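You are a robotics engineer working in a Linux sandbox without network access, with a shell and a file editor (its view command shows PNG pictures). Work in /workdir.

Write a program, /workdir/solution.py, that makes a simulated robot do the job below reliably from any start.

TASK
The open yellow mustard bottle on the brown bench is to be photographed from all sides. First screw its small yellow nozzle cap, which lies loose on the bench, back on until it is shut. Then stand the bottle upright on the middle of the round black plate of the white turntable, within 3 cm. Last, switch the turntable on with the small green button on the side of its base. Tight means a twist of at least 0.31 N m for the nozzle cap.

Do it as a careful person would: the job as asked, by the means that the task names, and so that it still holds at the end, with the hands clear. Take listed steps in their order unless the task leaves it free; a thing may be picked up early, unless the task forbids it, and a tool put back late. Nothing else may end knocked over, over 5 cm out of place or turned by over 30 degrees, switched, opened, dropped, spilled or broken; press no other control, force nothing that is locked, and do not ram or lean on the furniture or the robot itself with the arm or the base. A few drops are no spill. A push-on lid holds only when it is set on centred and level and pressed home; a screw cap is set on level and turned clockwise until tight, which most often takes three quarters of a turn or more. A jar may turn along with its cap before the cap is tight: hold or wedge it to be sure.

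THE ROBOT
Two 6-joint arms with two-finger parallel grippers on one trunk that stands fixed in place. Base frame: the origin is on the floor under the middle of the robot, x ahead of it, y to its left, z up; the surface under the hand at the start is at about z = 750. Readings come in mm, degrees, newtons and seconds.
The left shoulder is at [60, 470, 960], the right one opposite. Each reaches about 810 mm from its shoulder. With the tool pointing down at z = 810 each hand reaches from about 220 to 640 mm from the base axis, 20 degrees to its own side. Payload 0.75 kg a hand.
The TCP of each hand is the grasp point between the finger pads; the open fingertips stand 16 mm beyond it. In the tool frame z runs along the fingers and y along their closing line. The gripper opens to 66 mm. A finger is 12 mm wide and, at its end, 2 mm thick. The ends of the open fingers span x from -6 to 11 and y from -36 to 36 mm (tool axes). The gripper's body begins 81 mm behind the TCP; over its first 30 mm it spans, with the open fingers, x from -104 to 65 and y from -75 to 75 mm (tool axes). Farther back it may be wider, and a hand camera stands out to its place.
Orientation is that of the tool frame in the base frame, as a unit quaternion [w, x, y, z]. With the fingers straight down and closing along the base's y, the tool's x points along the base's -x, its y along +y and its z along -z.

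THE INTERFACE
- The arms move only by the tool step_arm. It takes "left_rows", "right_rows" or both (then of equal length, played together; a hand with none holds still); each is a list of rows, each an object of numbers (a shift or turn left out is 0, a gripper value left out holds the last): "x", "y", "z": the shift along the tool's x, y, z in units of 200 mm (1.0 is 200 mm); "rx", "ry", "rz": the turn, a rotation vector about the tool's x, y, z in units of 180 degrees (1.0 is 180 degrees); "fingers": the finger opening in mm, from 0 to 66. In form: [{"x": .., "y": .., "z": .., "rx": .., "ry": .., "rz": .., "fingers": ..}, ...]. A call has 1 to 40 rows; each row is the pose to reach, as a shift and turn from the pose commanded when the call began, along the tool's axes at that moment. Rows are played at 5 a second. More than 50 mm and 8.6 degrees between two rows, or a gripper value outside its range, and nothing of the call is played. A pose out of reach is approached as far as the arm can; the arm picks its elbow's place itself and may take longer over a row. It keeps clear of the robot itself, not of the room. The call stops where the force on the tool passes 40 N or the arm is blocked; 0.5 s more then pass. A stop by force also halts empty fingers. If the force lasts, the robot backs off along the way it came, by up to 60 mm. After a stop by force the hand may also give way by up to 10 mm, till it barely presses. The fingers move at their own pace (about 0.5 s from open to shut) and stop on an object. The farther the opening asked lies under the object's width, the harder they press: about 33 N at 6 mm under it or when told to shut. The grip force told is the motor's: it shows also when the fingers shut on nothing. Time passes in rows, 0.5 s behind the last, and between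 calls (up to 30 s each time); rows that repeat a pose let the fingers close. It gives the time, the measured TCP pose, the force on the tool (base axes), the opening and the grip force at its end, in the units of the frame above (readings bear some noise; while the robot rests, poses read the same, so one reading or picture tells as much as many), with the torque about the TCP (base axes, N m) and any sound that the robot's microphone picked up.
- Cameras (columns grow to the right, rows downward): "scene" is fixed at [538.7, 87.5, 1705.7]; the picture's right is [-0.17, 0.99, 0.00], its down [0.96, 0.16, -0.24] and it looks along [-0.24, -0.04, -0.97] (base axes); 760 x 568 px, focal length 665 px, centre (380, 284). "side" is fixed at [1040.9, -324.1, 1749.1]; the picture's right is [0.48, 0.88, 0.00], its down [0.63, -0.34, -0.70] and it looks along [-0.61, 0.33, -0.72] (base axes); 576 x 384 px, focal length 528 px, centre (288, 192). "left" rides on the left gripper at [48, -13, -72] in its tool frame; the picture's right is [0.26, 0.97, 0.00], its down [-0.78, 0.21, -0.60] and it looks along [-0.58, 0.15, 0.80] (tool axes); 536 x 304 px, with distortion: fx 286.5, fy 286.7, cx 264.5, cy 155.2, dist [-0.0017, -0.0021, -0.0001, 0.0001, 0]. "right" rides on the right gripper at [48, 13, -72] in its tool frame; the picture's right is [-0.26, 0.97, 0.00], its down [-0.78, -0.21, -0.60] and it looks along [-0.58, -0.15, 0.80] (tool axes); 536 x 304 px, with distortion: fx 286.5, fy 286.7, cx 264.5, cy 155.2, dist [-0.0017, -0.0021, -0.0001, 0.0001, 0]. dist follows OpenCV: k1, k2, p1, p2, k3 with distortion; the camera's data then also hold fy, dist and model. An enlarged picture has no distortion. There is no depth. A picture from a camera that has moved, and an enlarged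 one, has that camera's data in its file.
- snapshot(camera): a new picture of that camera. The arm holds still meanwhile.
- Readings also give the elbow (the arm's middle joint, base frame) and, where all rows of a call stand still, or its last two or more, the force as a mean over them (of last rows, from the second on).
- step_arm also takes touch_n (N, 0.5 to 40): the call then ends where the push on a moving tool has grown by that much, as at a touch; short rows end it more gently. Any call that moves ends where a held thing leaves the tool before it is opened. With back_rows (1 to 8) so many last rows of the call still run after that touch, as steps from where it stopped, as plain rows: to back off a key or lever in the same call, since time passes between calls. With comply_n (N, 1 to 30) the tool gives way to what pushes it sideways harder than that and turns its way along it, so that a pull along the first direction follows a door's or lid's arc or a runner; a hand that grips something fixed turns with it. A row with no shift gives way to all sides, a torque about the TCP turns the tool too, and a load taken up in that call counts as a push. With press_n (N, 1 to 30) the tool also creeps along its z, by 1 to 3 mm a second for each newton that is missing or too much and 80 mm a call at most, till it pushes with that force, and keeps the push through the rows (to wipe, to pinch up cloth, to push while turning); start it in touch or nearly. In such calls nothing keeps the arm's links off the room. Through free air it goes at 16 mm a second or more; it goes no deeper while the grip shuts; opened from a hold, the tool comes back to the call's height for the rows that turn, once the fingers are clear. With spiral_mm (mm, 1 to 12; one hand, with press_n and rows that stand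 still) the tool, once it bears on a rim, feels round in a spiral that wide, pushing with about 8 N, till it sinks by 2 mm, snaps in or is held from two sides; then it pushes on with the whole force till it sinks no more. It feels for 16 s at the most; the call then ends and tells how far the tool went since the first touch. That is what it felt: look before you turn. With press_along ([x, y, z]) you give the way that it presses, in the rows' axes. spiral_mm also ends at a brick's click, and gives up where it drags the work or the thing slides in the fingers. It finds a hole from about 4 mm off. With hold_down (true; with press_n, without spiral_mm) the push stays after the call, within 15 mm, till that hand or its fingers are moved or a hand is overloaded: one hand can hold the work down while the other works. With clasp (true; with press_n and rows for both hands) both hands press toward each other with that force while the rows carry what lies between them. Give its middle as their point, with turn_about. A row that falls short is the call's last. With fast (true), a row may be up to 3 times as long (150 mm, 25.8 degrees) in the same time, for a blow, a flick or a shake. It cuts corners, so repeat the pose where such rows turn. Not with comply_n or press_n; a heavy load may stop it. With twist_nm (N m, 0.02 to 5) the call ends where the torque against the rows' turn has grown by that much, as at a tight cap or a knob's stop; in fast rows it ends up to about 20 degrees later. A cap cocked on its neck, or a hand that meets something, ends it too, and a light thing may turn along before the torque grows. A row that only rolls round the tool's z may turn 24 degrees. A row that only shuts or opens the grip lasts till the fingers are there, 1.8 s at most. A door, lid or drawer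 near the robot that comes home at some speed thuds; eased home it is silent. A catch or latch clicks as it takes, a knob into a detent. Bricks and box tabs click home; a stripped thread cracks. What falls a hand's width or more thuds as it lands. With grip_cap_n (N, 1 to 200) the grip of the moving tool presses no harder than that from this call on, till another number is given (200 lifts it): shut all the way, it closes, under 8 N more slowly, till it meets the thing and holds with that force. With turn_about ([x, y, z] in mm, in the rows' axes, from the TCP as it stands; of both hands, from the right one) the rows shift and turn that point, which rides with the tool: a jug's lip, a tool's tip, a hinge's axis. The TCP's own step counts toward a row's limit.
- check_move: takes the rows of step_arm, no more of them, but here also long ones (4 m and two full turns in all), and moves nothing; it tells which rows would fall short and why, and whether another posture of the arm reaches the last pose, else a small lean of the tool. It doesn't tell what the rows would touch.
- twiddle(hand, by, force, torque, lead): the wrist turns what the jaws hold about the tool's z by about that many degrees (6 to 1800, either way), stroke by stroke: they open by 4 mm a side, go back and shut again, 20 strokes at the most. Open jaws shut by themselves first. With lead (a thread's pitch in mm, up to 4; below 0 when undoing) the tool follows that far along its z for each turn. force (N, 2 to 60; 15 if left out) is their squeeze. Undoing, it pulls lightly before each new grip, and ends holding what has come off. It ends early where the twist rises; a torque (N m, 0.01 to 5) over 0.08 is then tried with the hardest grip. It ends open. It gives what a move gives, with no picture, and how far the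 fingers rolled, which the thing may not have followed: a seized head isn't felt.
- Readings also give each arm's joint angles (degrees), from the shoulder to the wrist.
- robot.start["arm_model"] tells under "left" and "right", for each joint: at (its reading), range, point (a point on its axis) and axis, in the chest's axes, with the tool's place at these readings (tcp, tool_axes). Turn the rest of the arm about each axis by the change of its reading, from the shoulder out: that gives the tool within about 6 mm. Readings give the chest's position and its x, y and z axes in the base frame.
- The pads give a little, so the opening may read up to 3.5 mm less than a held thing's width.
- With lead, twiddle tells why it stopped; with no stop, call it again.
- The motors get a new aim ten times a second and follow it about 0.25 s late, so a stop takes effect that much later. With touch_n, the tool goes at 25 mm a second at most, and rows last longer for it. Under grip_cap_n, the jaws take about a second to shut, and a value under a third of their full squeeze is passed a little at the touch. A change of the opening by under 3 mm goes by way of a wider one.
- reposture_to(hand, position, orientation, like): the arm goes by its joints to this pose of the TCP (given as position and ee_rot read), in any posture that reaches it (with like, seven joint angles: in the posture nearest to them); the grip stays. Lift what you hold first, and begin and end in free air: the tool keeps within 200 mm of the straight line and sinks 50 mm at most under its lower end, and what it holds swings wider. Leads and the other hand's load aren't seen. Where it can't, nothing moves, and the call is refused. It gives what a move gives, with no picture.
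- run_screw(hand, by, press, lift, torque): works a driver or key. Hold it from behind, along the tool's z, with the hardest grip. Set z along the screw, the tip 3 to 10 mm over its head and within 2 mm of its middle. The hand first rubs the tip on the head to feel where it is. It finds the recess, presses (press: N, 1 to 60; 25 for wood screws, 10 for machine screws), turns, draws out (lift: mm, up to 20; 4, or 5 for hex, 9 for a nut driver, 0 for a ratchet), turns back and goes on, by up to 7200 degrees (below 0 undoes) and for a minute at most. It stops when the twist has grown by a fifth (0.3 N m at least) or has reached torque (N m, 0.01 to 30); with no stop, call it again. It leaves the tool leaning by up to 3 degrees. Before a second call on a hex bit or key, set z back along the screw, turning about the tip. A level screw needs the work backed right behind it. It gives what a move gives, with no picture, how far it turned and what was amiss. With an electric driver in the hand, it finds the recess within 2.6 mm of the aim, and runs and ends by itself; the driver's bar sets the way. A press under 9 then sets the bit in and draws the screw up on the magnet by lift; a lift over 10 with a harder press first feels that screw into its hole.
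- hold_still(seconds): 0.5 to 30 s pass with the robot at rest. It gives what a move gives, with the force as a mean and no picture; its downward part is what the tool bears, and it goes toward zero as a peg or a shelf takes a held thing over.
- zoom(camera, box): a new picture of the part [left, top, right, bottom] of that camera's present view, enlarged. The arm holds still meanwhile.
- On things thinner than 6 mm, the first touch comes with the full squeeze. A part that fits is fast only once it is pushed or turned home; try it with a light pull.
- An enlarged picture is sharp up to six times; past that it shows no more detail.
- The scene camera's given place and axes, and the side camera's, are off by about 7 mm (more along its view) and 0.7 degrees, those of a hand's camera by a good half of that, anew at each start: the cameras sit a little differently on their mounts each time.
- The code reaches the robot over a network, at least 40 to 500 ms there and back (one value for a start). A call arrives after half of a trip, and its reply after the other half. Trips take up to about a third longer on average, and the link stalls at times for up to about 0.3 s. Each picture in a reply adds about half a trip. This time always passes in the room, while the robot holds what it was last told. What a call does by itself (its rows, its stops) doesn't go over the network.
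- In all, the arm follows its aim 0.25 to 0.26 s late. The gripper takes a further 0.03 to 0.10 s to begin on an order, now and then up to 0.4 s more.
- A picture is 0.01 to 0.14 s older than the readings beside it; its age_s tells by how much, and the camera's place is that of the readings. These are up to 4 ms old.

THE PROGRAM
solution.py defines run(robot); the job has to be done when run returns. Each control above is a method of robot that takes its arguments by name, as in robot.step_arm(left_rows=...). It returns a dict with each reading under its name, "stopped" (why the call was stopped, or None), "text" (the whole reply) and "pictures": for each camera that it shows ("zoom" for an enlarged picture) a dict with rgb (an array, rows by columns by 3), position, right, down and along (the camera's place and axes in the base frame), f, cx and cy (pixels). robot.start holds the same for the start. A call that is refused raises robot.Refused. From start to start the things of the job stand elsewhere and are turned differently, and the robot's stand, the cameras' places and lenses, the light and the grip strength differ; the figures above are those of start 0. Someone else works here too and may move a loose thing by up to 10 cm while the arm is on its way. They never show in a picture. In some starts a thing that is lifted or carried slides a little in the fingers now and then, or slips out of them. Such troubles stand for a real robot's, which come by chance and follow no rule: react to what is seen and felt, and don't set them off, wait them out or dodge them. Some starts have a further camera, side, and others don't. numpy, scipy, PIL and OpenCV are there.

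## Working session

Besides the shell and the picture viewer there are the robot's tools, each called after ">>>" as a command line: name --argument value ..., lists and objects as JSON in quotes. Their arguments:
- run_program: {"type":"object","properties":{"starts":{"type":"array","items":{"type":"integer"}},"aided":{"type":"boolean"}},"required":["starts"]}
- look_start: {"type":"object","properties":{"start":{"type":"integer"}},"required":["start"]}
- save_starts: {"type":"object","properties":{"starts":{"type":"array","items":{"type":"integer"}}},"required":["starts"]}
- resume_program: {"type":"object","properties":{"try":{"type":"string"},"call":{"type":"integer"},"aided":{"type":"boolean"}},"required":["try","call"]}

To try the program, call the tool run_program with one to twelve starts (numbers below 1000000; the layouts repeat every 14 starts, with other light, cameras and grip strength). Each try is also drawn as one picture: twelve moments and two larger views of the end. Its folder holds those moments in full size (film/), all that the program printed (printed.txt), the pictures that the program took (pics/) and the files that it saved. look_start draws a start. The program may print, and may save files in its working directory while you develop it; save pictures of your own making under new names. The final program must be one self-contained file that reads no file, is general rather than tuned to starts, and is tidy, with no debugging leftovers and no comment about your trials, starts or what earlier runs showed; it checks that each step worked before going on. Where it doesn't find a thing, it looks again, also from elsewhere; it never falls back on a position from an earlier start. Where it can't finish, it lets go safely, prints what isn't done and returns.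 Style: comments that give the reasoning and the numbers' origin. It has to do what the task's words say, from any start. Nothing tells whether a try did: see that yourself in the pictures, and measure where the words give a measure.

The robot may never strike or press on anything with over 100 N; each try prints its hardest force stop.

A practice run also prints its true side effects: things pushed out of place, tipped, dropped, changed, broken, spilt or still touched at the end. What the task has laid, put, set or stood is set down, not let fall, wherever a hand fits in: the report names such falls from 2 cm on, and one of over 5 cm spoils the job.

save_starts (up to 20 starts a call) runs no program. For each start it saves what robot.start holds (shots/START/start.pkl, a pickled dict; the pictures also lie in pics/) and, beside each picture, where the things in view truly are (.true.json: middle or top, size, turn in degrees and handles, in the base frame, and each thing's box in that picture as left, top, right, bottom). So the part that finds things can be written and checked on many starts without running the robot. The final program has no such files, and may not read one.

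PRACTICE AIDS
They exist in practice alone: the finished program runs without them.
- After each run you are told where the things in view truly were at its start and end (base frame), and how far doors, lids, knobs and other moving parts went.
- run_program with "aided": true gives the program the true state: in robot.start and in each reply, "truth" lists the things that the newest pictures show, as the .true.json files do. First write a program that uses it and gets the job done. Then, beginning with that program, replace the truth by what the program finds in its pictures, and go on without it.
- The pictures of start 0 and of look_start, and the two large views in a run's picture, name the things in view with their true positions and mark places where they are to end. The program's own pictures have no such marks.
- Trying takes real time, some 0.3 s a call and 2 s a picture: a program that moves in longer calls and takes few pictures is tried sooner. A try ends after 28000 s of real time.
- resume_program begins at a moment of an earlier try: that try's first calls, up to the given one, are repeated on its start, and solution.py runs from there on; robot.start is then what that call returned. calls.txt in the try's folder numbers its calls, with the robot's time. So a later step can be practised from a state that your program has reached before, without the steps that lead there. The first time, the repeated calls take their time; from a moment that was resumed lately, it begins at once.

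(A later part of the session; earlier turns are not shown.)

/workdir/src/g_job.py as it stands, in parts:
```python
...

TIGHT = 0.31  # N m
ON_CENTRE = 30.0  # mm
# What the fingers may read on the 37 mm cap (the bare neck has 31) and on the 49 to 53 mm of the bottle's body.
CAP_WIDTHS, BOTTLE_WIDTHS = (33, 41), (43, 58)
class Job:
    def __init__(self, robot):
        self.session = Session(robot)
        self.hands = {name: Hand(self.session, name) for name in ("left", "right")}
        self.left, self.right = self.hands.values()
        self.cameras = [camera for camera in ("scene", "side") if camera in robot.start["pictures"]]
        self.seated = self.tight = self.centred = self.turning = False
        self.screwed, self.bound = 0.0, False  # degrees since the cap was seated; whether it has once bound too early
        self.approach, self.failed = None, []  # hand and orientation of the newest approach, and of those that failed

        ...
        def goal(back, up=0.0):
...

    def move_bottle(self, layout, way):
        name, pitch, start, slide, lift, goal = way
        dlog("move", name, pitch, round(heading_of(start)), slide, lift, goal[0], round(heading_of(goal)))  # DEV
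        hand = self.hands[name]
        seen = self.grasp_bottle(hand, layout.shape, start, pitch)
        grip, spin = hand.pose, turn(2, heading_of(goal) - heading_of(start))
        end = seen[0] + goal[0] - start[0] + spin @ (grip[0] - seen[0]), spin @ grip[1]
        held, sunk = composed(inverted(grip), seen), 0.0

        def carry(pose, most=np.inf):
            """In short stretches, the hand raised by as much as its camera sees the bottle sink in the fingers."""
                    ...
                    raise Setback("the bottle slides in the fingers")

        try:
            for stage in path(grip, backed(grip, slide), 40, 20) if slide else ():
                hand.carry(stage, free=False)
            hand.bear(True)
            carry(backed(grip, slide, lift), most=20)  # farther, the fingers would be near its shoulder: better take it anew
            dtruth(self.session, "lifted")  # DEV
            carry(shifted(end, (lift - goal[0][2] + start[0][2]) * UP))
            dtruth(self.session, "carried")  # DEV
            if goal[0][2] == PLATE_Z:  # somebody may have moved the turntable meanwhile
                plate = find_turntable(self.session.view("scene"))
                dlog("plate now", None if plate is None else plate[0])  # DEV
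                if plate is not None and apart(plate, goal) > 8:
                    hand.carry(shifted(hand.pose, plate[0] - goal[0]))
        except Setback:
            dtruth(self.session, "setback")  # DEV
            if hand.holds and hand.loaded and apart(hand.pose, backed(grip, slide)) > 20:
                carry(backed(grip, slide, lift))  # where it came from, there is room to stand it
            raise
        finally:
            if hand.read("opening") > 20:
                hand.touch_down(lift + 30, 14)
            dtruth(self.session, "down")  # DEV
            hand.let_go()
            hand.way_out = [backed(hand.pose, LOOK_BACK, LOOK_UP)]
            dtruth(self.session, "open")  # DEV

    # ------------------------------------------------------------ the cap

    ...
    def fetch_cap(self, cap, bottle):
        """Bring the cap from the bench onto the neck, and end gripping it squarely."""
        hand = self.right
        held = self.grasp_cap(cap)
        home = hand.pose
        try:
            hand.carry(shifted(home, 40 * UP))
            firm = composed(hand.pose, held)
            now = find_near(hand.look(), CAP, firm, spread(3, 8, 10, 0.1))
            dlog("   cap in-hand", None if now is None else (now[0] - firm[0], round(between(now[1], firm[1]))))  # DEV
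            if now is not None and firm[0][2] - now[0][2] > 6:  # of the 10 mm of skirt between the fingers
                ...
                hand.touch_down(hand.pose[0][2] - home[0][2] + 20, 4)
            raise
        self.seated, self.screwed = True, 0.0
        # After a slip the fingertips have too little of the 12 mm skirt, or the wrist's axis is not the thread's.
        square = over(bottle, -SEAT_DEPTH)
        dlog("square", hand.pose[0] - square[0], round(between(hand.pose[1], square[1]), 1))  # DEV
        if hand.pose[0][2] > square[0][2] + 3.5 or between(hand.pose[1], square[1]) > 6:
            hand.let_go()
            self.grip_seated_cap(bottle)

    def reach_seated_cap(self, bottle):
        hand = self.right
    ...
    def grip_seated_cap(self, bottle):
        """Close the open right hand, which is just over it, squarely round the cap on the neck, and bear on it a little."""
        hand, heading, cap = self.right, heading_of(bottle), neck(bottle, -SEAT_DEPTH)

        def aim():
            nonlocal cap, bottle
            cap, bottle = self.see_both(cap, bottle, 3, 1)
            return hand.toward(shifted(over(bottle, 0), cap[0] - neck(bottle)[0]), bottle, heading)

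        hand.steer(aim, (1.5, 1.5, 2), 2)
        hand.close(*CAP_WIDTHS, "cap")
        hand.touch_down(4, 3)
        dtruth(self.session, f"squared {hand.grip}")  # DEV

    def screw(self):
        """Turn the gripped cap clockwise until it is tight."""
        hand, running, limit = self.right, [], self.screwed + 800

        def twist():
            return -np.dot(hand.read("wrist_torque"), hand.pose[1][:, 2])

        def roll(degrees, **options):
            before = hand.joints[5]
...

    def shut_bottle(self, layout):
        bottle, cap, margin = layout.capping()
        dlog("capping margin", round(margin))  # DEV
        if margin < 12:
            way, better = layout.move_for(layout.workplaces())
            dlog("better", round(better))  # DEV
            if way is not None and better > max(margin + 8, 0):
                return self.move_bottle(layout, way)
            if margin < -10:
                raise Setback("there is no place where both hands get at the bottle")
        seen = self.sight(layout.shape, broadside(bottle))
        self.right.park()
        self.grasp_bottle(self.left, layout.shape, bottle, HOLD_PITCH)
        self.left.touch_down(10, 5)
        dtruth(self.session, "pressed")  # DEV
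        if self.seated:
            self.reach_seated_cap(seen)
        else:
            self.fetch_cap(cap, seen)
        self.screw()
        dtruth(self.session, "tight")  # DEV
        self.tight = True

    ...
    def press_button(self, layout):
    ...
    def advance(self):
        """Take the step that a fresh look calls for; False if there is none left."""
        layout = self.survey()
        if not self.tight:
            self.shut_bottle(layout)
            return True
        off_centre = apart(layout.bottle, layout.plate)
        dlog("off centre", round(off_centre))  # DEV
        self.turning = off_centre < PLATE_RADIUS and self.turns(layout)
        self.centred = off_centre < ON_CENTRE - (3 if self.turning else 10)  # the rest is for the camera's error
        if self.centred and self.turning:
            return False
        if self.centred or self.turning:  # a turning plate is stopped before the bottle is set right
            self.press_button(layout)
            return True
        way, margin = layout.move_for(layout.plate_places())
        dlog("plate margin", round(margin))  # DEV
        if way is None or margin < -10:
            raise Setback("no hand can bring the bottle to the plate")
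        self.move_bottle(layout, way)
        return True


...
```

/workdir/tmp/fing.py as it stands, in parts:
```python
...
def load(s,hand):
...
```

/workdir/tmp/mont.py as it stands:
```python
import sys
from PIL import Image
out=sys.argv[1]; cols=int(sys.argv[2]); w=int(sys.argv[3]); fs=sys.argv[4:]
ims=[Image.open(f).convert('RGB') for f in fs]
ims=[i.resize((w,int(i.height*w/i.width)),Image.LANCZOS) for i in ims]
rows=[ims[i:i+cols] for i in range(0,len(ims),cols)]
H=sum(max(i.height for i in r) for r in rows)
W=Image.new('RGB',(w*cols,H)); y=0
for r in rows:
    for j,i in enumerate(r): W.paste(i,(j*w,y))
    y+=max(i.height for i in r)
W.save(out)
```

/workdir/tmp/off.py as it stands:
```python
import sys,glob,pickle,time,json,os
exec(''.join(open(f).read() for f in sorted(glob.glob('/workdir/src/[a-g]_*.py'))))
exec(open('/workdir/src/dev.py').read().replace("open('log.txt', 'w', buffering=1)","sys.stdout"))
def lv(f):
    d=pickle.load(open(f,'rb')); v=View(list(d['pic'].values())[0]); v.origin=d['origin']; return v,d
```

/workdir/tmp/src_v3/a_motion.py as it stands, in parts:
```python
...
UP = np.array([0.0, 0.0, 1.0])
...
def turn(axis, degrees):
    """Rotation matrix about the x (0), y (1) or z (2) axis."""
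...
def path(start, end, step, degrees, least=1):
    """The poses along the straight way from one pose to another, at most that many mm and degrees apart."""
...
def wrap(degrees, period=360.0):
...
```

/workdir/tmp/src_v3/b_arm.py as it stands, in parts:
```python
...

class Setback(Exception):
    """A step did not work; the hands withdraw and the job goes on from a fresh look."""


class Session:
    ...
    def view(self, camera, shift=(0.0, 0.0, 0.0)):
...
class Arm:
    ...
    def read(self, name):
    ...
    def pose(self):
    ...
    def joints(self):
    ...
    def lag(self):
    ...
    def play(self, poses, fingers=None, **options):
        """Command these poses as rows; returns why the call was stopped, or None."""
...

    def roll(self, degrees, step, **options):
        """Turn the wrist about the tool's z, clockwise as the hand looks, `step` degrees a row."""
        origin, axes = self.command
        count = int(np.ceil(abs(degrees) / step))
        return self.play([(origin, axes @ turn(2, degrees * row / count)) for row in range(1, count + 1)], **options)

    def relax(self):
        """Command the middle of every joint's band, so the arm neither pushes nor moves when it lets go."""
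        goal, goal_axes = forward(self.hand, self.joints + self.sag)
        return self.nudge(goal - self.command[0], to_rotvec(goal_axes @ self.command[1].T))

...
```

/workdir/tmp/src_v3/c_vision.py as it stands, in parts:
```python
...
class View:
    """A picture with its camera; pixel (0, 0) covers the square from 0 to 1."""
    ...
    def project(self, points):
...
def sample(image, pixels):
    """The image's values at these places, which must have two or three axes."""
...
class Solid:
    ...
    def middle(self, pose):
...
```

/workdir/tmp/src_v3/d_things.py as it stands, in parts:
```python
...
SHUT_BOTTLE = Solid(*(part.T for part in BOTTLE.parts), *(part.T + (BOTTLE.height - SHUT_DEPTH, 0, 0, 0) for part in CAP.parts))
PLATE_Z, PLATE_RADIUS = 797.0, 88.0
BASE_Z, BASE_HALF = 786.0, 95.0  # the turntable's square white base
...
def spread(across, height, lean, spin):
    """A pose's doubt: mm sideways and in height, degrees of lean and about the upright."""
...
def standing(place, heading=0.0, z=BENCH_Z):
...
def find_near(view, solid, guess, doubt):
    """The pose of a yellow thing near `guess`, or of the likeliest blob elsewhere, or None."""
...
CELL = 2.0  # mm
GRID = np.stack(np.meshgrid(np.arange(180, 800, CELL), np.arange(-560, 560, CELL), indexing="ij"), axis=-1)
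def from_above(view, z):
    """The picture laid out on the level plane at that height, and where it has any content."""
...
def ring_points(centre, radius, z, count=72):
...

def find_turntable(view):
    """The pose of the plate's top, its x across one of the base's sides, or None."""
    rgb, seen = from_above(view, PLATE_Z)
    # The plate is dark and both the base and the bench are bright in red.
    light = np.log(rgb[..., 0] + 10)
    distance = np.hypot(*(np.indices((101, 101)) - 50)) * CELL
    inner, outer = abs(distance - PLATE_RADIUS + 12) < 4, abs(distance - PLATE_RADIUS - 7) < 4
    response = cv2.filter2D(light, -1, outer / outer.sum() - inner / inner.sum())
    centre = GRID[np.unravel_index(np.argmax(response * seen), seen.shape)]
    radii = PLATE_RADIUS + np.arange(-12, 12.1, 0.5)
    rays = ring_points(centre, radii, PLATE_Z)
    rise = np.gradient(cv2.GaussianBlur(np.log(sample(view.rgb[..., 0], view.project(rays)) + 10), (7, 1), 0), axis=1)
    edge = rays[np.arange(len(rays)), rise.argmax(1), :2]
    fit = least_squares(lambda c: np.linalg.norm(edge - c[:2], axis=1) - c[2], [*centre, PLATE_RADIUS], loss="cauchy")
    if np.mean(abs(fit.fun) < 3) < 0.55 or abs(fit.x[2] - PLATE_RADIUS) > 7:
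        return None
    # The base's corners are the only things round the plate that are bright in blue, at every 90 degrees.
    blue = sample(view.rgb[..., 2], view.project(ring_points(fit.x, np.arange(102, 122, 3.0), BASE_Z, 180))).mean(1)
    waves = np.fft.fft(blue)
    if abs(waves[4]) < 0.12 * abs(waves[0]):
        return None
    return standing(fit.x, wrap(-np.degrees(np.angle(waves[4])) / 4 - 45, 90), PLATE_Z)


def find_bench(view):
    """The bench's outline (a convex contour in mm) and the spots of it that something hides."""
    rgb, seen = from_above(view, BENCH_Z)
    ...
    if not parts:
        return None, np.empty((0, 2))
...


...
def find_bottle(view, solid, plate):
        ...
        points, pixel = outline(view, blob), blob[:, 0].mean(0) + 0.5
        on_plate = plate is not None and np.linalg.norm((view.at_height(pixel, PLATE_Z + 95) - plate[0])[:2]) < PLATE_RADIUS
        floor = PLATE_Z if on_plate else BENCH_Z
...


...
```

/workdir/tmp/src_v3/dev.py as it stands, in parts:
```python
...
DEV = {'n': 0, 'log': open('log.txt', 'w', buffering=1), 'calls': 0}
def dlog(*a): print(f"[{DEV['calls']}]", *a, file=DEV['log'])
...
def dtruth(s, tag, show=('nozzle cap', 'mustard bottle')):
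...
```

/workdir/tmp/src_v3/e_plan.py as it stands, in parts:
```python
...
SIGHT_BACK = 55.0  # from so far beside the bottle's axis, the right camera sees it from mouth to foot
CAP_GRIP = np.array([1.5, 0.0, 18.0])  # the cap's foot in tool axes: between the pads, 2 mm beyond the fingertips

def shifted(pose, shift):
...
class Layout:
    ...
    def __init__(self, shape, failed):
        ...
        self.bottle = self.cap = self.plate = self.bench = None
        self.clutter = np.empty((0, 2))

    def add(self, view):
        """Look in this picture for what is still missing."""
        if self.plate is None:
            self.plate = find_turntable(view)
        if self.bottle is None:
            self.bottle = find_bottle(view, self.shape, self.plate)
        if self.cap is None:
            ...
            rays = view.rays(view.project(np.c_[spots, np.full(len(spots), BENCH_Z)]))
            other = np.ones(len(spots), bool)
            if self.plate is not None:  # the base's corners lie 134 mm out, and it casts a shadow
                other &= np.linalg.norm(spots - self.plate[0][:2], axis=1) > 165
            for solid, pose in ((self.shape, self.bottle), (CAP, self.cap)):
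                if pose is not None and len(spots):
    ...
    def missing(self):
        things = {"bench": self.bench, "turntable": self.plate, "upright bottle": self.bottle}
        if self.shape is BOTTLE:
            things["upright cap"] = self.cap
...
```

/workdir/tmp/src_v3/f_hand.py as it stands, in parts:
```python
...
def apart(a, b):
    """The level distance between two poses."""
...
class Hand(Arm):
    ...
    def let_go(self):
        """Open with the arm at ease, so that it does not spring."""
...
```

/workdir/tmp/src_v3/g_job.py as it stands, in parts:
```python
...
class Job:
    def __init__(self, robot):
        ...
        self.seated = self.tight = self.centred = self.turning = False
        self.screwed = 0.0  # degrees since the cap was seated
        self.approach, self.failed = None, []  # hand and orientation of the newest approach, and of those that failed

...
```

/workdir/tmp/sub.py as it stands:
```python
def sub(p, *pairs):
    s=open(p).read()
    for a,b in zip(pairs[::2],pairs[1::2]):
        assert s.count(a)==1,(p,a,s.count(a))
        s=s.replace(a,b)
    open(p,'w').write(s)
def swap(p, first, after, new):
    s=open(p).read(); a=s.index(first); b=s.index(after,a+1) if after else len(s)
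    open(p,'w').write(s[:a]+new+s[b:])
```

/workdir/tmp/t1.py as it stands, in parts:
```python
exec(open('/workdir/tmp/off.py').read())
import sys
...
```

```bash
cd /workdir; grep "roll\|square\|regripped\|held\|steer" runs/040_start112/log.txt | sed 's/  */ /g' | awk -F'[][]' '$2>96 && ($2<146 || $2%8==0)' | cut -c1-100 | awk 'NR<24 || NR%3==0'; for s in 113 114 115 116 117 118 120 121 122 123; do echo -n "$s: "; grep "roll" runs/040_start$s/log.txt | grep -v TEXT | awk '{for(i=1;i<=NF;i++){if($i=="roll")a=$(i+1); if($i=="tw")t=$(i+1)}; printf "%d:%d ", a, t*100}'; echo; done
```

```text
[99] held [ 2.1 -0.7 17.6] [-0.4 -0.4]
[101] held [ 2.1 -0.6 16.7] [-1.9 1.4]
[101] square [ 1.3 -0.9 -2.3] 3.3
[102] roll 19.4 [291.2 -10.6 920.2] tw 0.07 lag 0.58 35.8 
[103] roll 39.2 [291.2 -10.9 919.9] tw 0.07 lag 0.78 35.5 
[104] roll 59.3 [291.9 -11.2 919.9] tw 0.1 lag 0.68 35.5 
[105] roll 79.5 [292.2 -11.1 919.7] tw 0.07 lag 0.54 35.5 
[109] steer [-2.5 0.2 1.5] [0. 0. 0.]
[110] steer [-1.3 -0.1 -1.1] [0. 0. 0.]
[111] regripped 35.8
[112] roll 99.1 [291.8 -10.2 916. ] tw 0.08 lag 0.48 35.8 
[113] roll 118.6 [291.9 -11.3 915.8] tw 0.12 lag 0.92 35.6 
[114] roll 139.0 [291.5 -11.7 915.3] tw 0.11 lag 0.51 35.6 
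[115] roll 158.6 [291.1 -11.9 915.1] tw 0.14 lag 0.92 35.6 
[116] roll 179.0 [290.9 -11.9 914.9] tw 0.1 lag 0.58 35.6 
[117] roll 198.9 [290.6 -12. 914.7] tw 0.09 lag 0.65 35.7 
[118] roll 218.8 [290.5 -11.9 914.6] tw 0.07 lag 0.72 35.7 
[119] roll 238.9 [290.2 -12. 914.4] tw 0.09 lag 0.62 35.4 
[120] roll 251.6 [290.1 -12. 914.4] tw -0.06 lag 0.0 35.9 stopped in row 14 (right hand): the torque
[121] roll 251.7 [290.1 -12. 914.4] tw 0.22 lag 0.92 35.9 
[122] roll 252.2 [290. -11.9 914.4] tw 0.27 lag 1.38 35.9 
[123] roll 253.2 [289.9 -11.9 914.4] tw 0.29 lag 1.44 35.9 
[124] roll 254.2 [289.4 -12. 914.6] tw 0.21 lag 1.4 35.9 
[125] roll 255.4 [289.8 -11.6 914.6] tw 0.22 lag 1.24 35.8 
[128] roll 258.9 [289.5 -11.8 914.8] tw 0.18 lag 0.72 35.8 
[131] roll 261.4 [289.6 -11.6 914.7] tw 0.25 lag 1.17 35.8 
[134] roll 263.9 [289.4 -11.8 914.8] tw 0.29 lag 1.69 35.8 
[137] roll 266.8 [289.9 -11.8 914.9] tw 0.31 lag 1.79 35.4 
[140] roll 270.1 [289.8 -12.1 915. ] tw 0.31 lag 1.52 35.4 
[143] roll 272.7 [289.4 -12. 915.1] tw 0.45 lag 1.93 35.4 
[152] roll 282.5 [289.6 -11.9 915.3] tw 0.22 lag 1.13 35.5 
[176] roll 326.1 [289.6 -12.4 915.8] tw 0.05 lag 0.49 35.1 
[200] roll 349.6 [289.4 -12.4 915.5] tw 0.28 lag 1.04 35.3 
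113: 19:13 39:8 60:5 80:2 99:7 119:11 139:12 159:11 179:13 199:8 219:8 239:4 259:5 279:8 299:7 319:7 339:22 351:4 351:23 351:35 352:35 352:53 353:57 354:53 355:59 356:59 357:35 358:60 359:59 360:65 361:63 
114: 19:9 39:7 58:11 78:11 98:10 119:14 139:10 159:13 179:7 198:15 219:15 239:7 259:10 278:2 298:7 318:12 337:27 338:28 339:33 340:33 341:38 342:35 343:43 344:44 345:45 346:48 346:55 347:53 348:53 349:63 350:57 351:60 352:56 353:55 354:66 355:66 
115: 19:9 39:6 59:15 79:11 99:12 118:5 138:12 158:5 178:10 198:8 218:11 238:8 258:8 278:6 298:5 318:9 337:30 338:28 339:33 340:32 341:39 342:40 343:40 344:39 345:41 345:41 347:43 347:44 348:44 349:50 350:48 351:56 352:61 353:56 354:61 355:63 356:62 357:63 358:66 
116: 19:7 39:6 59:5 79:12 98:12 118:13 138:9 158:7 178:12 198:11 218:11 238:10 258:9 278:10 298:9 318:9 337:-3 337:4 338:15 338:33 339:38 340:38 341:38 342:37 343:40 344:40 345:41 346:48 347:46 348:49 348:49 350:55 351:54 351:56 352:62 353:56 354:60 355:63 356:53 357:68 358:66 
117: 19:13 39:12 59:8 79:7 99:8 119:9 139:7 158:9 178:15 199:8 218:12 239:6 259:7 278:6 299:10 319:8 335:-20 335:9 335:27 336:32 337:36 338:32 339:42 340:42 341:43 342:43 343:48 344:20 344:52 346:55 347:56 347:56 348:56 349:61 350:61 351:61 352:68 
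118: 19:13 39:11 59:9 79:5 99:4 118:10 138:8 159:3 179:-1 199:3 219:1 239:8 259:5 279:8 299:2 318:8 338:15 349:8 350:22 350:33 350:53 351:53 352:47 353:54 354:60 355:56 356:62 357:57 358:62 359:67 
120: 19:6 39:9 59:9 79:12 99:11 119:3 139:4 159:0 179:6 199:6 218:10 238:11 259:16 278:18 299:9 319:6 338:20 347:6 347:24 347:47 348:48 349:55 351:47 352:49 352:45 353:54 354:50 355:56 356:56 357:57 358:65 359:65 
121: 19:10 39:12 59:11 79:9 99:10 118:11 139:13 158:14 178:13 199:13 219:5 238:6 259:14 278:9 298:12 318:11 338:16 347:2 347:17 347:32 348:40 349:40 349:46 350:50 352:52 352:51 353:53 355:39 355:47 357:38 358:37 359:38 359:41 360:48 362:45 362:57 363:51 364:60 365:61 366:65 367:51 368:66 369:62 370:65 371:62 372:56 374:30 374:47 375:55 376:69 377:67 
122: 19:10 39:8 60:8 79:10 99:5 119:10 139:6 159:7 179:10 199:8 219:13 239:9 259:12 279:10 299:8 319:7 338:15 349:4 349:23 349:40 350:42 351:42 352:48 353:46 354:52 354:51 355:54 356:51 357:61 358:61 359:67 360:67 
123: 19:9 39:12 60:6 79:7 100:10 119:10 139:4 159:8 179:7 199:9 219:4 239:5 259:8 279:8 299:3 319:5 338:15 350:-1 351:24 351:36 351:44 352:51 353:59 354:52 355:49 356:61 357:54 358:60 359:62 360:68 
```

```bash
cd /workdir; cat > /tmp/ed.py <<'EOF'
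import sys; sys.path.insert(0,'/workdir/tmp')
from sub import *
p='/workdir/src/d_things.py'
swap(p,'def find_turntable(view):','def find_bench(view):','''def turntable_at(view, centre):
    """The pose of the plate's top, its x across one of the base's sides, if there is a turntable about there."""
    radii = PLATE_RADIUS + np.arange(-12, 12.1, 0.5)
    rays = ring_points(centre, radii, PLATE_Z)
    rise = np.gradient(cv2.GaussianBlur(np.log(sample(view.rgb[..., 0], view.project(rays)) + 10), (7, 1), 0), axis=1)
    edge = rays[np.arange(len(rays)), rise.argmax(1), :2]
    fit = least_squares(lambda c: np.linalg.norm(edge - c[:2], axis=1) - c[2], [*centre, PLATE_RADIUS], loss="cauchy")
    if np.mean(abs(fit.fun) < 3) < 0.5 or abs(fit.x[2] - PLATE_RADIUS) > 7:
        return None
    # The base's corners are the only things round the plate that are bright in blue, at every 90 degrees.
    blue = sample(view.rgb[..., 2], view.project(ring_points(fit.x, np.arange(102, 122, 3.0), BASE_Z, 180))).mean(1)
    waves = np.fft.fft(blue)
    if abs(waves[4]) < 0.12 * abs(waves[0]):
        return None
    return standing(fit.x, wrap(-np.degrees(np.angle(waves[4])) / 4 - 45, 90), PLATE_Z)


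def find_turntable(view):
    """The turntable at one of the likeliest dark discs, or None."""
    rgb, seen = from_above(view, PLATE_Z)
    # The plate is dark and both the base and the bench are bright in red.
    distance = np.hypot(*(np.indices((101, 101)) - 50)) * CELL
    inner, outer = abs(distance - PLATE_RADIUS + 12) < 4, abs(distance - PLATE_RADIUS - 7) < 4
    response = seen * cv2.filter2D(np.log(rgb[..., 0] + 10), -1, outer / outer.sum() - inner / inner.sum())
    for _ in range(6):  # the robot's own round feet and joints are dark discs too
        centre = GRID[np.unravel_index(response.argmax(), seen.shape)]
        plate = turntable_at(view, centre)
        if plate is not None:
            return plate
        response[np.linalg.norm(GRID - centre, axis=-1) < 40] = 0
    return None


''')
EOF
python3 /tmp/ed.py; ls runs/040_start122/pics | tail -5; cat runs/040_start122/pics/$(ls runs/040_start122/pics | grep json | tail -1); cat > tmp/t2.py <<'EOF'
exec(open('/workdir/tmp/off.py').read())
import re
dfit=lambda *a:None
def pv(f):
    j=json.load(open(f[:-4]+'.json')); j['rgb']=np.array(Image.open(f).convert('RGB')); return View(j)
for d in sorted(glob.glob(f'/workdir/runs/{sys.argv[1]}_*')):
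    L=open(d+'/log.txt').read().split('\n')
    for i,l in enumerate(L):
        if 'plate now' in l:
            n=int(l[1:].split(']')[0]); mv=[x for x in L[:i] if '] move' in x][-1].split(); hd=float(mv[-1]); 
            nxt=[x for x in L[i:] if 'survey' in x and x.count('array')>=2][0]; A=[np.array(eval('['+a+']')) for a in re.findall(r'array\(\[([^]]*)\]',nxt)]
            fs=sorted(glob.glob(d+'/pics/*scene.png')); f=min(fs,key=lambda f:abs(int(os.path.basename(f).split('_')[0])-n))
            v=pv(f); P=find_turntable(v); P0=P if P is not None else (A[-1],)
            B=find_near(v,SHUT_BOTTLE,standing(P0[0],hd,840),spread(25,3,1.5,8))
            print(d[-3:],n,os.path.basename(f),None if P is None else (P[0]-A[-1])[:2],'est',None if B is None else (SHUT_BOTTLE.middle(B)-P0[0])[:2],'after',(A[0]-A[-1])[:2])
EOF
python3 tmp/t2.py 040
```

```text
366_side.png
368_scene.json
368_scene.png
369_side.json
369_side.png
{"position": [623.6, -604.4, 1352.6], "right": [0.8839, 0.4677, 0.0], "down": [0.2272, -0.4295, -0.874], "along": [-0.4088, 0.7725, -0.4859], "f": 527.5, "cx": 288.0, "cy": 192.0, "age_s": 0.038}112 254 255_scene.png [0.4 0.1] est [-157.5 -197.7] after [9. 0.]
113 176 179_scene.png [ 0.2 -0.2] est [-175.3 -113.7] after [2. 3.]
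114 197 199_scene.png [-0.5 -0. ] est [-149.2 -160.1] after [ 4. -7.]
115 185 183_scene.png [-0.5 -0.1] est [-116.  -270.9] after [8. 6.]
116 292 301_scene.png [-0.2  0.3] est [-145.5 -216.8] after [1. 0.]
117 197 197_scene.png [0.  0.1] est [-179.4 -210.2] after [ 4. -2.]
118 185 184_scene.png [-0.3  0.5] est None after [ 4. -5.]
119 300 309_scene.png [0.6 0.2] est None after [6. 1.]
120 187 188_scene.png [-0.2  0.3] est None after [11.  5.]
121 200 198_scene.png [-0.5 -0.3] est [-130.8 -251. ] after [2. 2.]
122 182 178_scene.png [-7.1 22.9] est None after [28.  2.]
123 171 173_scene.png [-0.   0.3] est None after [18.  0.]
```

```bash
cd /workdir; ls runs/040_start122/pics | grep png | sed -n '150,230p' | tr '\n' ' ' | sed 's/.png//g' | cut -c1-900
```

```text
358_side 360_scene 361_side 362_scene 363_side 365_scene 366_side 368_scene 369_side 
```

```bash
cd /workdir; ls runs/040_start122/pics | grep png | tr '\n' ' ' | sed 's/.png//g; s/_scene/S/g; s/_side/D/g; s/_left/l/g; s/_right/r/g' | cut -c1-700; grep -c . runs/040_start122/calls.txt; sed -n '180,184p' runs/040_start122/calls.txt
```

```text
000l 000r 000S 000D 002r 004l 005S 009r 011r 014r 016r 021r 023r 026r 028r 030r 033r 050S 053r 056r 058r 065l 067l 069l 072l 079r 081r 084r 086r 088r 091r 096r 098r 100r 103r 105r 107r 113r 116r 178S 181l 183l 185l 187l 192l 194l 196l 198l 200l 202l 204l 207l 209l 211l 213l 214S 234S 235D 237S 238D 240S 241D 242S 243D 245S 246D 248S 249D 250S 251D 253S 254D 256S 257D 258S 259D 261S 262D 264S 265D 266S 267D 269S 270D 272S 273D 274S 275D 277S 278D 280S 281D 282S 283D 285S 286D 288S 289D 290S 291D 293S 294D 296S 297D 298S 299D 301S 302D 304S 305D 306S 307D 309S 310D 312S 313D 314S 315D 317S 318D 320S 321D 322S 323D 325S 326D 328S 329D 330S 331D 333S 334D 336S 337D 338S 339D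 341S 342D 344S 345D 
336
180 322.9 s step_arm
181 323.1 s snapshot
182 323.5 s snapshot
183 325.0 s step_arm
184 326.2 s step_arm
```

```bash
cd /workdir; python3 - <<'EOF'
import re
s=open('tmp/t2.py').read()
s=s.replace("fs=sorted(glob.glob(d+'/pics/*scene.png')); f=min(fs,key=lambda f:abs(int(os.path.basename(f).split('_')[0])-n))",
"fs=sorted(glob.glob(d+'/pics/*.png')); num=lambda f:int(os.path.basename(f).split('_')[0]); f=[b for a,b in zip(fs,fs[1:]) if 'scene' in b and num(b)>20 and num(b)==num(a)+1 and ('left' in a or 'right' in a)][-1]; FS.append(f)")
s=s.replace("import re","import re\nFS=[]")+"\nos.system('python3 /workdir/tmp/mont.py /workdir/tmp/v.png 4 380 '+' '.join(FS))\n"
open('tmp/t2.py','w').write(s)
EOF
python3 tmp/t2.py 040
```

```text
112 254 288_scene.png [0.1 0. ] est [0.9 1.4] after [9. 0.]
113 176 211_scene.png [ 0.1 -0.1] est [-1.5  3. ] after [2. 3.]Traceback (most recent call last):
  File "/workdir/tmp/t2.py", line 13, in <module>
    fs=sorted(glob.glob(d+'/pics/*.png')); num=lambda f:int(os.path.basename(f).split('_')[0]); f=[b for a,b in zip(fs,fs[1:]) if 'scene' in b and num(b)>20 and num(b)==num(a)+1 and ('left' in a or 'right' in a)][-1]; FS.append(f)
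                                                                                                  ~~~~~~~~~~~~~~~~~~~~~~~~~~~~~~~~~~~~~~~~~~~~~~~~~~~~~~~~~~~~~~~~~~~~~~~~~~~~~~~~~~~~~~~~~~~~~~~~~~~~~~~~~~~~~~~~~~^^^^
IndexError: list index out of range
```

View /workdir/tmp/v.png

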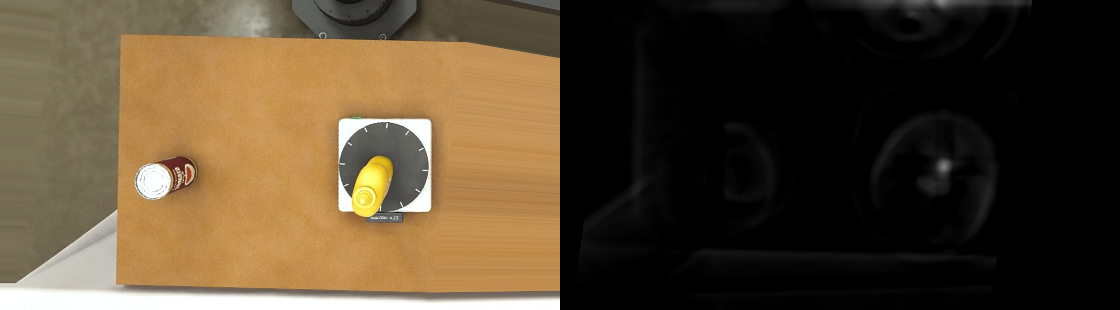

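```bash
cd /workdir; sed -i "s/num(b)==num(a)+1/num(b)<=num(a)+2/" tmp/t2.py; python3 tmp/t2.py 040
```

```text
112 254 288_scene.png [0.1 0. ] est [0.9 1.4] after [9. 0.]
113 176 211_scene.png [ 0.1 -0.1] est [-1.5  3. ] after [2. 3.]
114 197 231_scene.png [-0.6 -0. ] est [-1.8 -6.4] after [ 4. -7.]
115 185 219_scene.png [-0.5 -0.2] est [4.6 7.5] after [8. 6.]
116 292 334_scene.png [-0.3  0.1] est [-3.9  0.8] after [1. 0.]
117 197 231_scene.png [-0. -0.] est [-0.7  0.2] after [ 4. -2.]
118 185 218_scene.png [-0.4 -0. ] est [-1.5 -3.3] after [ 4. -5.]
119 300 340_scene.png [ 0.2 -0.2] est [-0.2  2.9] after [6. 1.]
120 187 222_scene.png [-0.4  0.4] est [6.3 9.7] after [11.  5.]
121 200 234_scene.png [-0.5 -0.4] est [-1.9 -1.8] after [2. 2.]
122 182 214_scene.png [-7.2 23. ] est [ 19.3 -12.5] after [28.  2.]
123 171 205_scene.png [-0.1  0. ] est [15.9  6.4] after [18.  0.]
```

View /workdir/tmp/v.png

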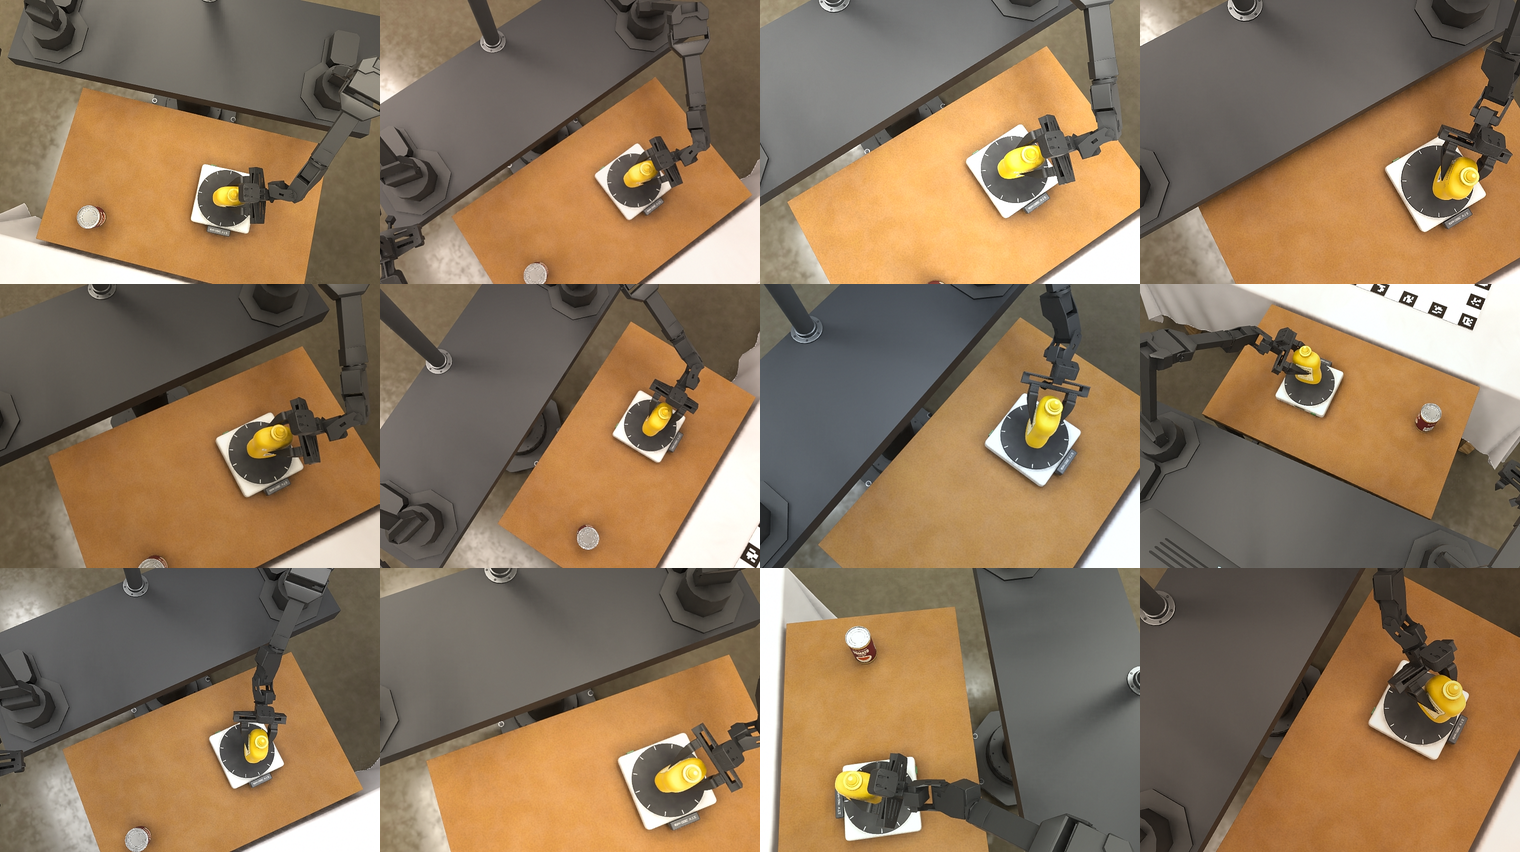

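```bash
cd /workdir; cat > /tmp/ed.py <<'EOF'
import sys; sys.path.insert(0,'/workdir/tmp')
from sub import *
p='/workdir/src/g_job.py'
sub(p,
'''            carry(shifted(end, (lift - goal[0][2] + start[0][2]) * UP))
''','''            hover = (lift - goal[0][2] + start[0][2]) * UP
            carry(shifted(end, hover))
''',
'''            if goal[0][2] == PLATE_Z:  # somebody may have moved the turntable meanwhile
                plate = find_turntable(self.session.view("scene"))
                dlog("plate now", None if plate is None else plate[0])  # DEV
                if plate is not None and apart(plate, goal) > 8:
                    hand.carry(shifted(hand.pose, plate[0] - goal[0]))
''','''            if goal[0][2] == PLATE_Z:
                self.centre(hand, shifted(goal, hover))
''',
'''    def move_bottle(self, layout, way):
''','''    def centre(self, hand, bottle):
        """Bring the held bottle, which is about there, over the plate's middle as a fixed camera sees the two."""
        # The readings' error changes by up to 25 mm on the way here, and somebody may have moved the turntable.
        for camera in self.cameras:
            view = self.session.view(camera)
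            plate, seen = find_turntable(view), find_near(view, SHUT_BOTTLE, bottle, spread(25, 3, 1.5, 8))
            if plate is not None and seen is not None:
                miss = (plate[0] - SHUT_BOTTLE.middle(seen)) * (1, 1, 0)
                dlog("plate now", miss)  # DEV
                if 6 < np.linalg.norm(miss) < 130:
                    hand.carry(shifted(hand.pose, miss))
                return

    def move_bottle(self, layout, way):
''',
'''        """Bring the cap from the bench onto the neck, and end gripping it squarely."""
''','''        """Bring the cap from the bench onto the neck and end gripping it squarely; returns the bottle's pose."""
''',
'''            hand.let_go()
            self.grip_seated_cap(bottle)

''','''            hand.let_go()
            return self.grip_seated_cap(bottle)
        return bottle

''',
'''        self.grip_seated_cap(bottle)
        self.seated = True
''','''        bottle = self.grip_seated_cap(bottle)
        self.seated = True
        return bottle
''',
'''        dtruth(self.session, f"squared {hand.grip}")  # DEV
''','''        dtruth(self.session, f"squared {hand.grip}")  # DEV
        return bottle
''',
'''        if self.seated:
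            self.reach_seated_cap(seen)
        else:
            self.fetch_cap(cap, seen)
        self.screw()
''','''        self.screw(self.reach_seated_cap(seen) if self.seated else self.fetch_cap(cap, seen))
''',
'''        self.screwed, self.bound = 0.0, False  # degrees since the cap was seated; whether it has once bound too early
''','''        self.screwed = 0.0  # degrees since the cap was seated
''')
swap(p,'    def screw(self):','    def shut_bottle(','''    def stroke(self, running):
        """Turn the gripped cap clockwise until it is tight or the wrist is near its end; returns the greatest twist.

        The readings hold the wrist's own friction too, so twists count from those in `running`, where the cap ran free.
        """
        hand, twists, creep = self.right, [0.0, 0.0], 0
        # The wrist ends at 175 degrees, and fingers that close further are rolling off the cap.
        while hand.joints[5] < 165 and hand.read("opening") > hand.grip - 1.2 and len(twists) < 45:
            before = hand.joints[5]
            # Against a tight cap the wrist gains 0.18 N m a degree and stops 0.25 s late: at a degree a row that is 0.2 N m.
            stopped = hand.roll(1.0, 1.0) if creep else hand.roll(min(20, 168 - before), 1.0, twist_nm=0.15)
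            self.screwed += hand.joints[5] - before
            twist = -np.dot(hand.read("wrist_torque"), hand.pose[1][:, 2])
            dlog("   roll", round(self.screwed, 1), hand.pose[0], "tw", round(twist, 2), "lag", round(hand.lag[5], 2), hand.read("opening"), stopped or "")  # DEV
            if stopped or twist > 0.25:
                creep = 7
            elif creep:
                creep -= 1
            else:
                running.append(twist)
            twists.append(twist - np.median(running))
            if np.mean(twists[-2:]) > AMPLY_TIGHT:
                break
        return np.convolve(twists, (0.5, 0.5)).max()

    def screw(self, bottle):
        """Turn the gripped cap until it is tight, taking it anew by sight for each stroke."""
        hand, running, bound, firm = self.right, [0.1], False, False
        for _ in range(10):
            start = hand.joints[5]
            most = self.stroke(running)
            if most > TIGHT and self.screwed < 200 and not bound:
                # Shut takes three quarters of a turn or more, so it is cocked. Turned back and let go, it rights itself.
                bound, self.screwed = True, self.screwed - hand.joints[5] + start
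                hand.roll(start - hand.joints[5], 4.0)
            elif most > AMPLY_TIGHT or (most > TIGHT + 0.07 and firm):  # a weak grip slips early, so it must prove it twice
                return
            else:
                firm = most > TIGHT + 0.07
            hand.let_go()
            hand.roll(start - hand.joints[5], 8.0)
            bottle = self.grip_seated_cap(bottle)
        raise Setback("the cap does not get tight")

''')
sub(p,'''TIGHT = 0.31  # N m
''','''TIGHT = 0.31  # N m
AMPLY_TIGHT = TIGHT + 0.24  # the wrist's friction makes single readings scatter by 0.1 N m
''',
'''        if way is None or margin < -10:
            raise Setback("no hand can bring the bottle to the plate")
        self.move_bottle(layout, way)
''','''        if way is not None and margin > -10:
            self.move_bottle(layout, way)
        elif off_centre < ON_CENTRE - 3:  # near enough, since it cannot be bettered
            self.press_button(layout)
        else:
            raise Setback("no hand can bring the bottle to the plate")
''')
p='/workdir/src/b_arm.py'
swap(p,'    def roll(self','    def relax(','''    def roll(self, degrees, step, **options):
        """Turn clockwise, as the hand looks, about the line through the middle of the pads, `step` degrees a row."""
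        origin, axes = self.command
        count = int(np.ceil(abs(degrees) / step))
        turned = [axes @ turn(2, degrees * row / count) for row in range(1, count + 1)]
        return self.play([(origin + PAD_X * (axes - new)[:, 0], new) for new in turned], **options)

''')
sub(p,'''

class Setback(Exception):''','''PAD_X = 3.0  # the fingertips' pads span tool x from -1 to 9


class Setback(Exception):''')
p='/workdir/src/e_plan.py'
sub(p,'CAP_GRIP = np.array([1.5, 0.0, 18.0])','CAP_GRIP = np.array([PAD_X, 0.0, 18.0])',
'''        self.clutter = np.empty((0, 2))

    def add(self, view):
        """Look in this picture for what is still missing."""
        if self.plate is None:
            self.plate = find_turntable(view)
        if self.bottle is None:
''','''        self.clutter, self.waiting = np.empty((0, 2)), []

    def add(self, view):
        """Look in this picture for what is still missing."""
        self.waiting.append(view)
        if self.plate is None:
            self.plate = find_turntable(view)
        # The turntable comes first, since it tells at what height the bottle stands and what is clutter.
        while self.plate is not None and self.waiting:
            self.add_others(self.waiting.pop())

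    def add_others(self, view):
        if self.bottle is None:
''',
'''            other = np.ones(len(spots), bool)
            if self.plate is not None:  # the base's corners lie 134 mm out, and it casts a shadow
                other &= np.linalg.norm(spots - self.plate[0][:2], axis=1) > 165
''','''            other = np.linalg.norm(spots - self.plate[0][:2], axis=1) > 165  # the base's corners lie 134 mm out, its shadow more
''',
'''        things = {"bench": self.bench, "turntable": self.plate, "upright bottle": self.bottle}
''','''        if self.plate is None:
            return ["turntable"]
        things = {"bench": self.bench, "upright bottle": self.bottle}
''')
p='/workdir/src/d_things.py'
sub(p,'on_plate = plate is not None and np.linalg','on_plate = np.linalg')
EOF
python3 /tmp/ed.py; ./build.sh
```

```text
1669 solution.py
```

>>> run_program --starts '[122,119,112]' --aided true

```text
start 122: the program ran to its end; ended at 431 s after 289 calls; force stops 0; side effects: none; picture: runs/041_start122/film.png
truly, at the start (base frame, mm): mustard bottle middle [316.0, -46.0, 830.0], turned 180.0 degrees; photo turntable top [520.0, 200.0, 797.0], turned 0.0 degrees; turntable button middle [423.0, 142.0, 769.0], slid to -0.0 (shut 0.0, open 2.0); nozzle cap middle [319.0, -130.0, 767.0], turned 180.0 degrees; turntable plate middle [520.0, 200.0, 793.0], turned to -0.0 degrees (shut 0.0, open 90.0); photo turntable middle [520.0, 200.0, 768.0], turned -90.0 degrees; soup can middle [539.0, -230.0, 801.0], turned 180.0 degrees; battery pack middle [626.0, 200.0, 769.0], turned -90.0 degrees
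truly, at the end (base frame, mm): mustard bottle middle [517.0, 191.0, 877.0], turned -27.0 degrees; photo turntable top [520.0, 200.0, 797.0], turned -36.0 degrees; turntable button middle [423.0, 142.0, 769.0], slid to -0.0 (shut 0.0, open 2.0); nozzle cap middle [517.0, 191.0, 966.0], turned -142.0 degrees
truly, parts that move: turntable button slides from 0 (shut) to 2 (open) mm: -0 at the start, -0 to 1.5 on the way, -0 at the end; turntable plate turns from 0 (shut) to 90 (open) degrees: -0 at the start, -0 to 195 on the way, 195 at the end

start 119: the program ran to its end; ended at 555 s after 385 calls; force stops 0; side effects: mustard bottle tipped; picture: runs/041_start119/film.png
truly, at the start (base frame, mm): mustard bottle middle [391.0, -55.0, 830.0], turned 180.0 degrees; photo turntable top [470.0, 150.0, 797.0], turned 0.0 degrees; turntable button middle [373.0, 92.0, 769.0], slid to -0.0 (shut 0.0, open 2.0); nozzle cap middle [287.0, -180.0, 767.0], turned -180.0 degrees; turntable plate middle [470.0, 150.0, 793.0], turned to -0.0 degrees (shut 0.0, open 90.0); photo turntable middle [470.0, 150.0, 768.0], turned -90.0 degrees; soup can middle [507.0, -280.0, 801.0], turned 180.0 degrees; battery pack middle [576.0, 150.0, 769.0], turned -90.0 degrees
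truly, at the end (base frame, mm): mustard bottle middle [547.0, 157.0, 824.0], turned 2.0 degrees; photo turntable top [470.0, 150.0, 797.0], turned 68.0 degrees; turntable button middle [373.0, 92.0, 769.0], slid to -0.0 (shut 0.0, open 2.0); soup can middle [507.0, -280.0, 801.0], turned 180.0 degrees
truly, parts that move: turntable button slides from 0 (shut) to 2 (open) mm: -0 at the start, -0 to -0 on the way, -0 at the end; turntable plate turns from 0 (shut) to 90 (open) degrees: -0 at the start, -0 to 68.1 on the way, 68.1 at the end
Setback: no camera finds the upright bottle.
Setback: no camera finds the upright bottle.
Setback: no camera finds the upright bottle.
Setback: no camera finds the upright bottle.
Setback: no camera finds the upright bottle.
Setback: no camera finds the upright bottle.
Setback: no camera finds the upright bottle.
Setback: no camera finds the upright bottle.
Setback: no camera finds the upright bottle.
Setback: no camera finds the upright bottle.
Setback: no camera finds the upright bottle.
Setback: no camera finds the upright bottle.
Setback: no camera finds the upright bottle.
Setback: no camera finds the upright bottle.
Setback: no camera finds the upright bottle.
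Setback: no camera finds the upright bottle.
Setback: no camera finds the upright bottle.
Not done: the bottle is not on the plate's middle.
Not done: the turntable is not switched on.

start 112: the program ran to its end; ended at 382 s after 282 calls; force stops 0; side effects: none; picture: runs/041_start112/film.png
truly, at the start (base frame, mm): mustard bottle middle [573.0, 27.0, 830.0], turned 180.0 degrees; photo turntable top [470.0, 200.0, 797.0], turned 0.0 degrees; turntable button middle [373.0, 142.0, 769.0], slid to -0.0 (shut 0.0, open 2.0); nozzle cap middle [400.0, -98.0, 767.0], turned 180.0 degrees; turntable plate middle [470.0, 200.0, 793.0], turned to -0.0 degrees (shut 0.0, open 90.0); photo turntable middle [470.0, 200.0, 768.0], turned -90.0 degrees; soup can middle [620.0, -198.0, 801.0], turned 180.0 degrees; battery pack middle [576.0, 200.0, 769.0], turned -90.0 degrees
truly, at the end (base frame, mm): mustard bottle middle [471.0, 189.0, 877.0], turned 26.0 degrees; photo turntable top [470.0, 200.0, 797.0], turned -71.0 degrees; turntable button middle [373.0, 142.0, 769.0], slid to -0.0 (shut 0.0, open 2.0); nozzle cap middle [471.0, 189.0, 966.0], turned 120.0 degrees
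truly, parts that move: turntable button slides from 0 (shut) to 2 (open) mm: -0 at the start, -0 to 1.1 on the way, -0 at the end; turntable plate turns from 0 (shut) to 90 (open) degrees: -0 at the start, -0 to 175.1 on the way, 175.1 at the end
```

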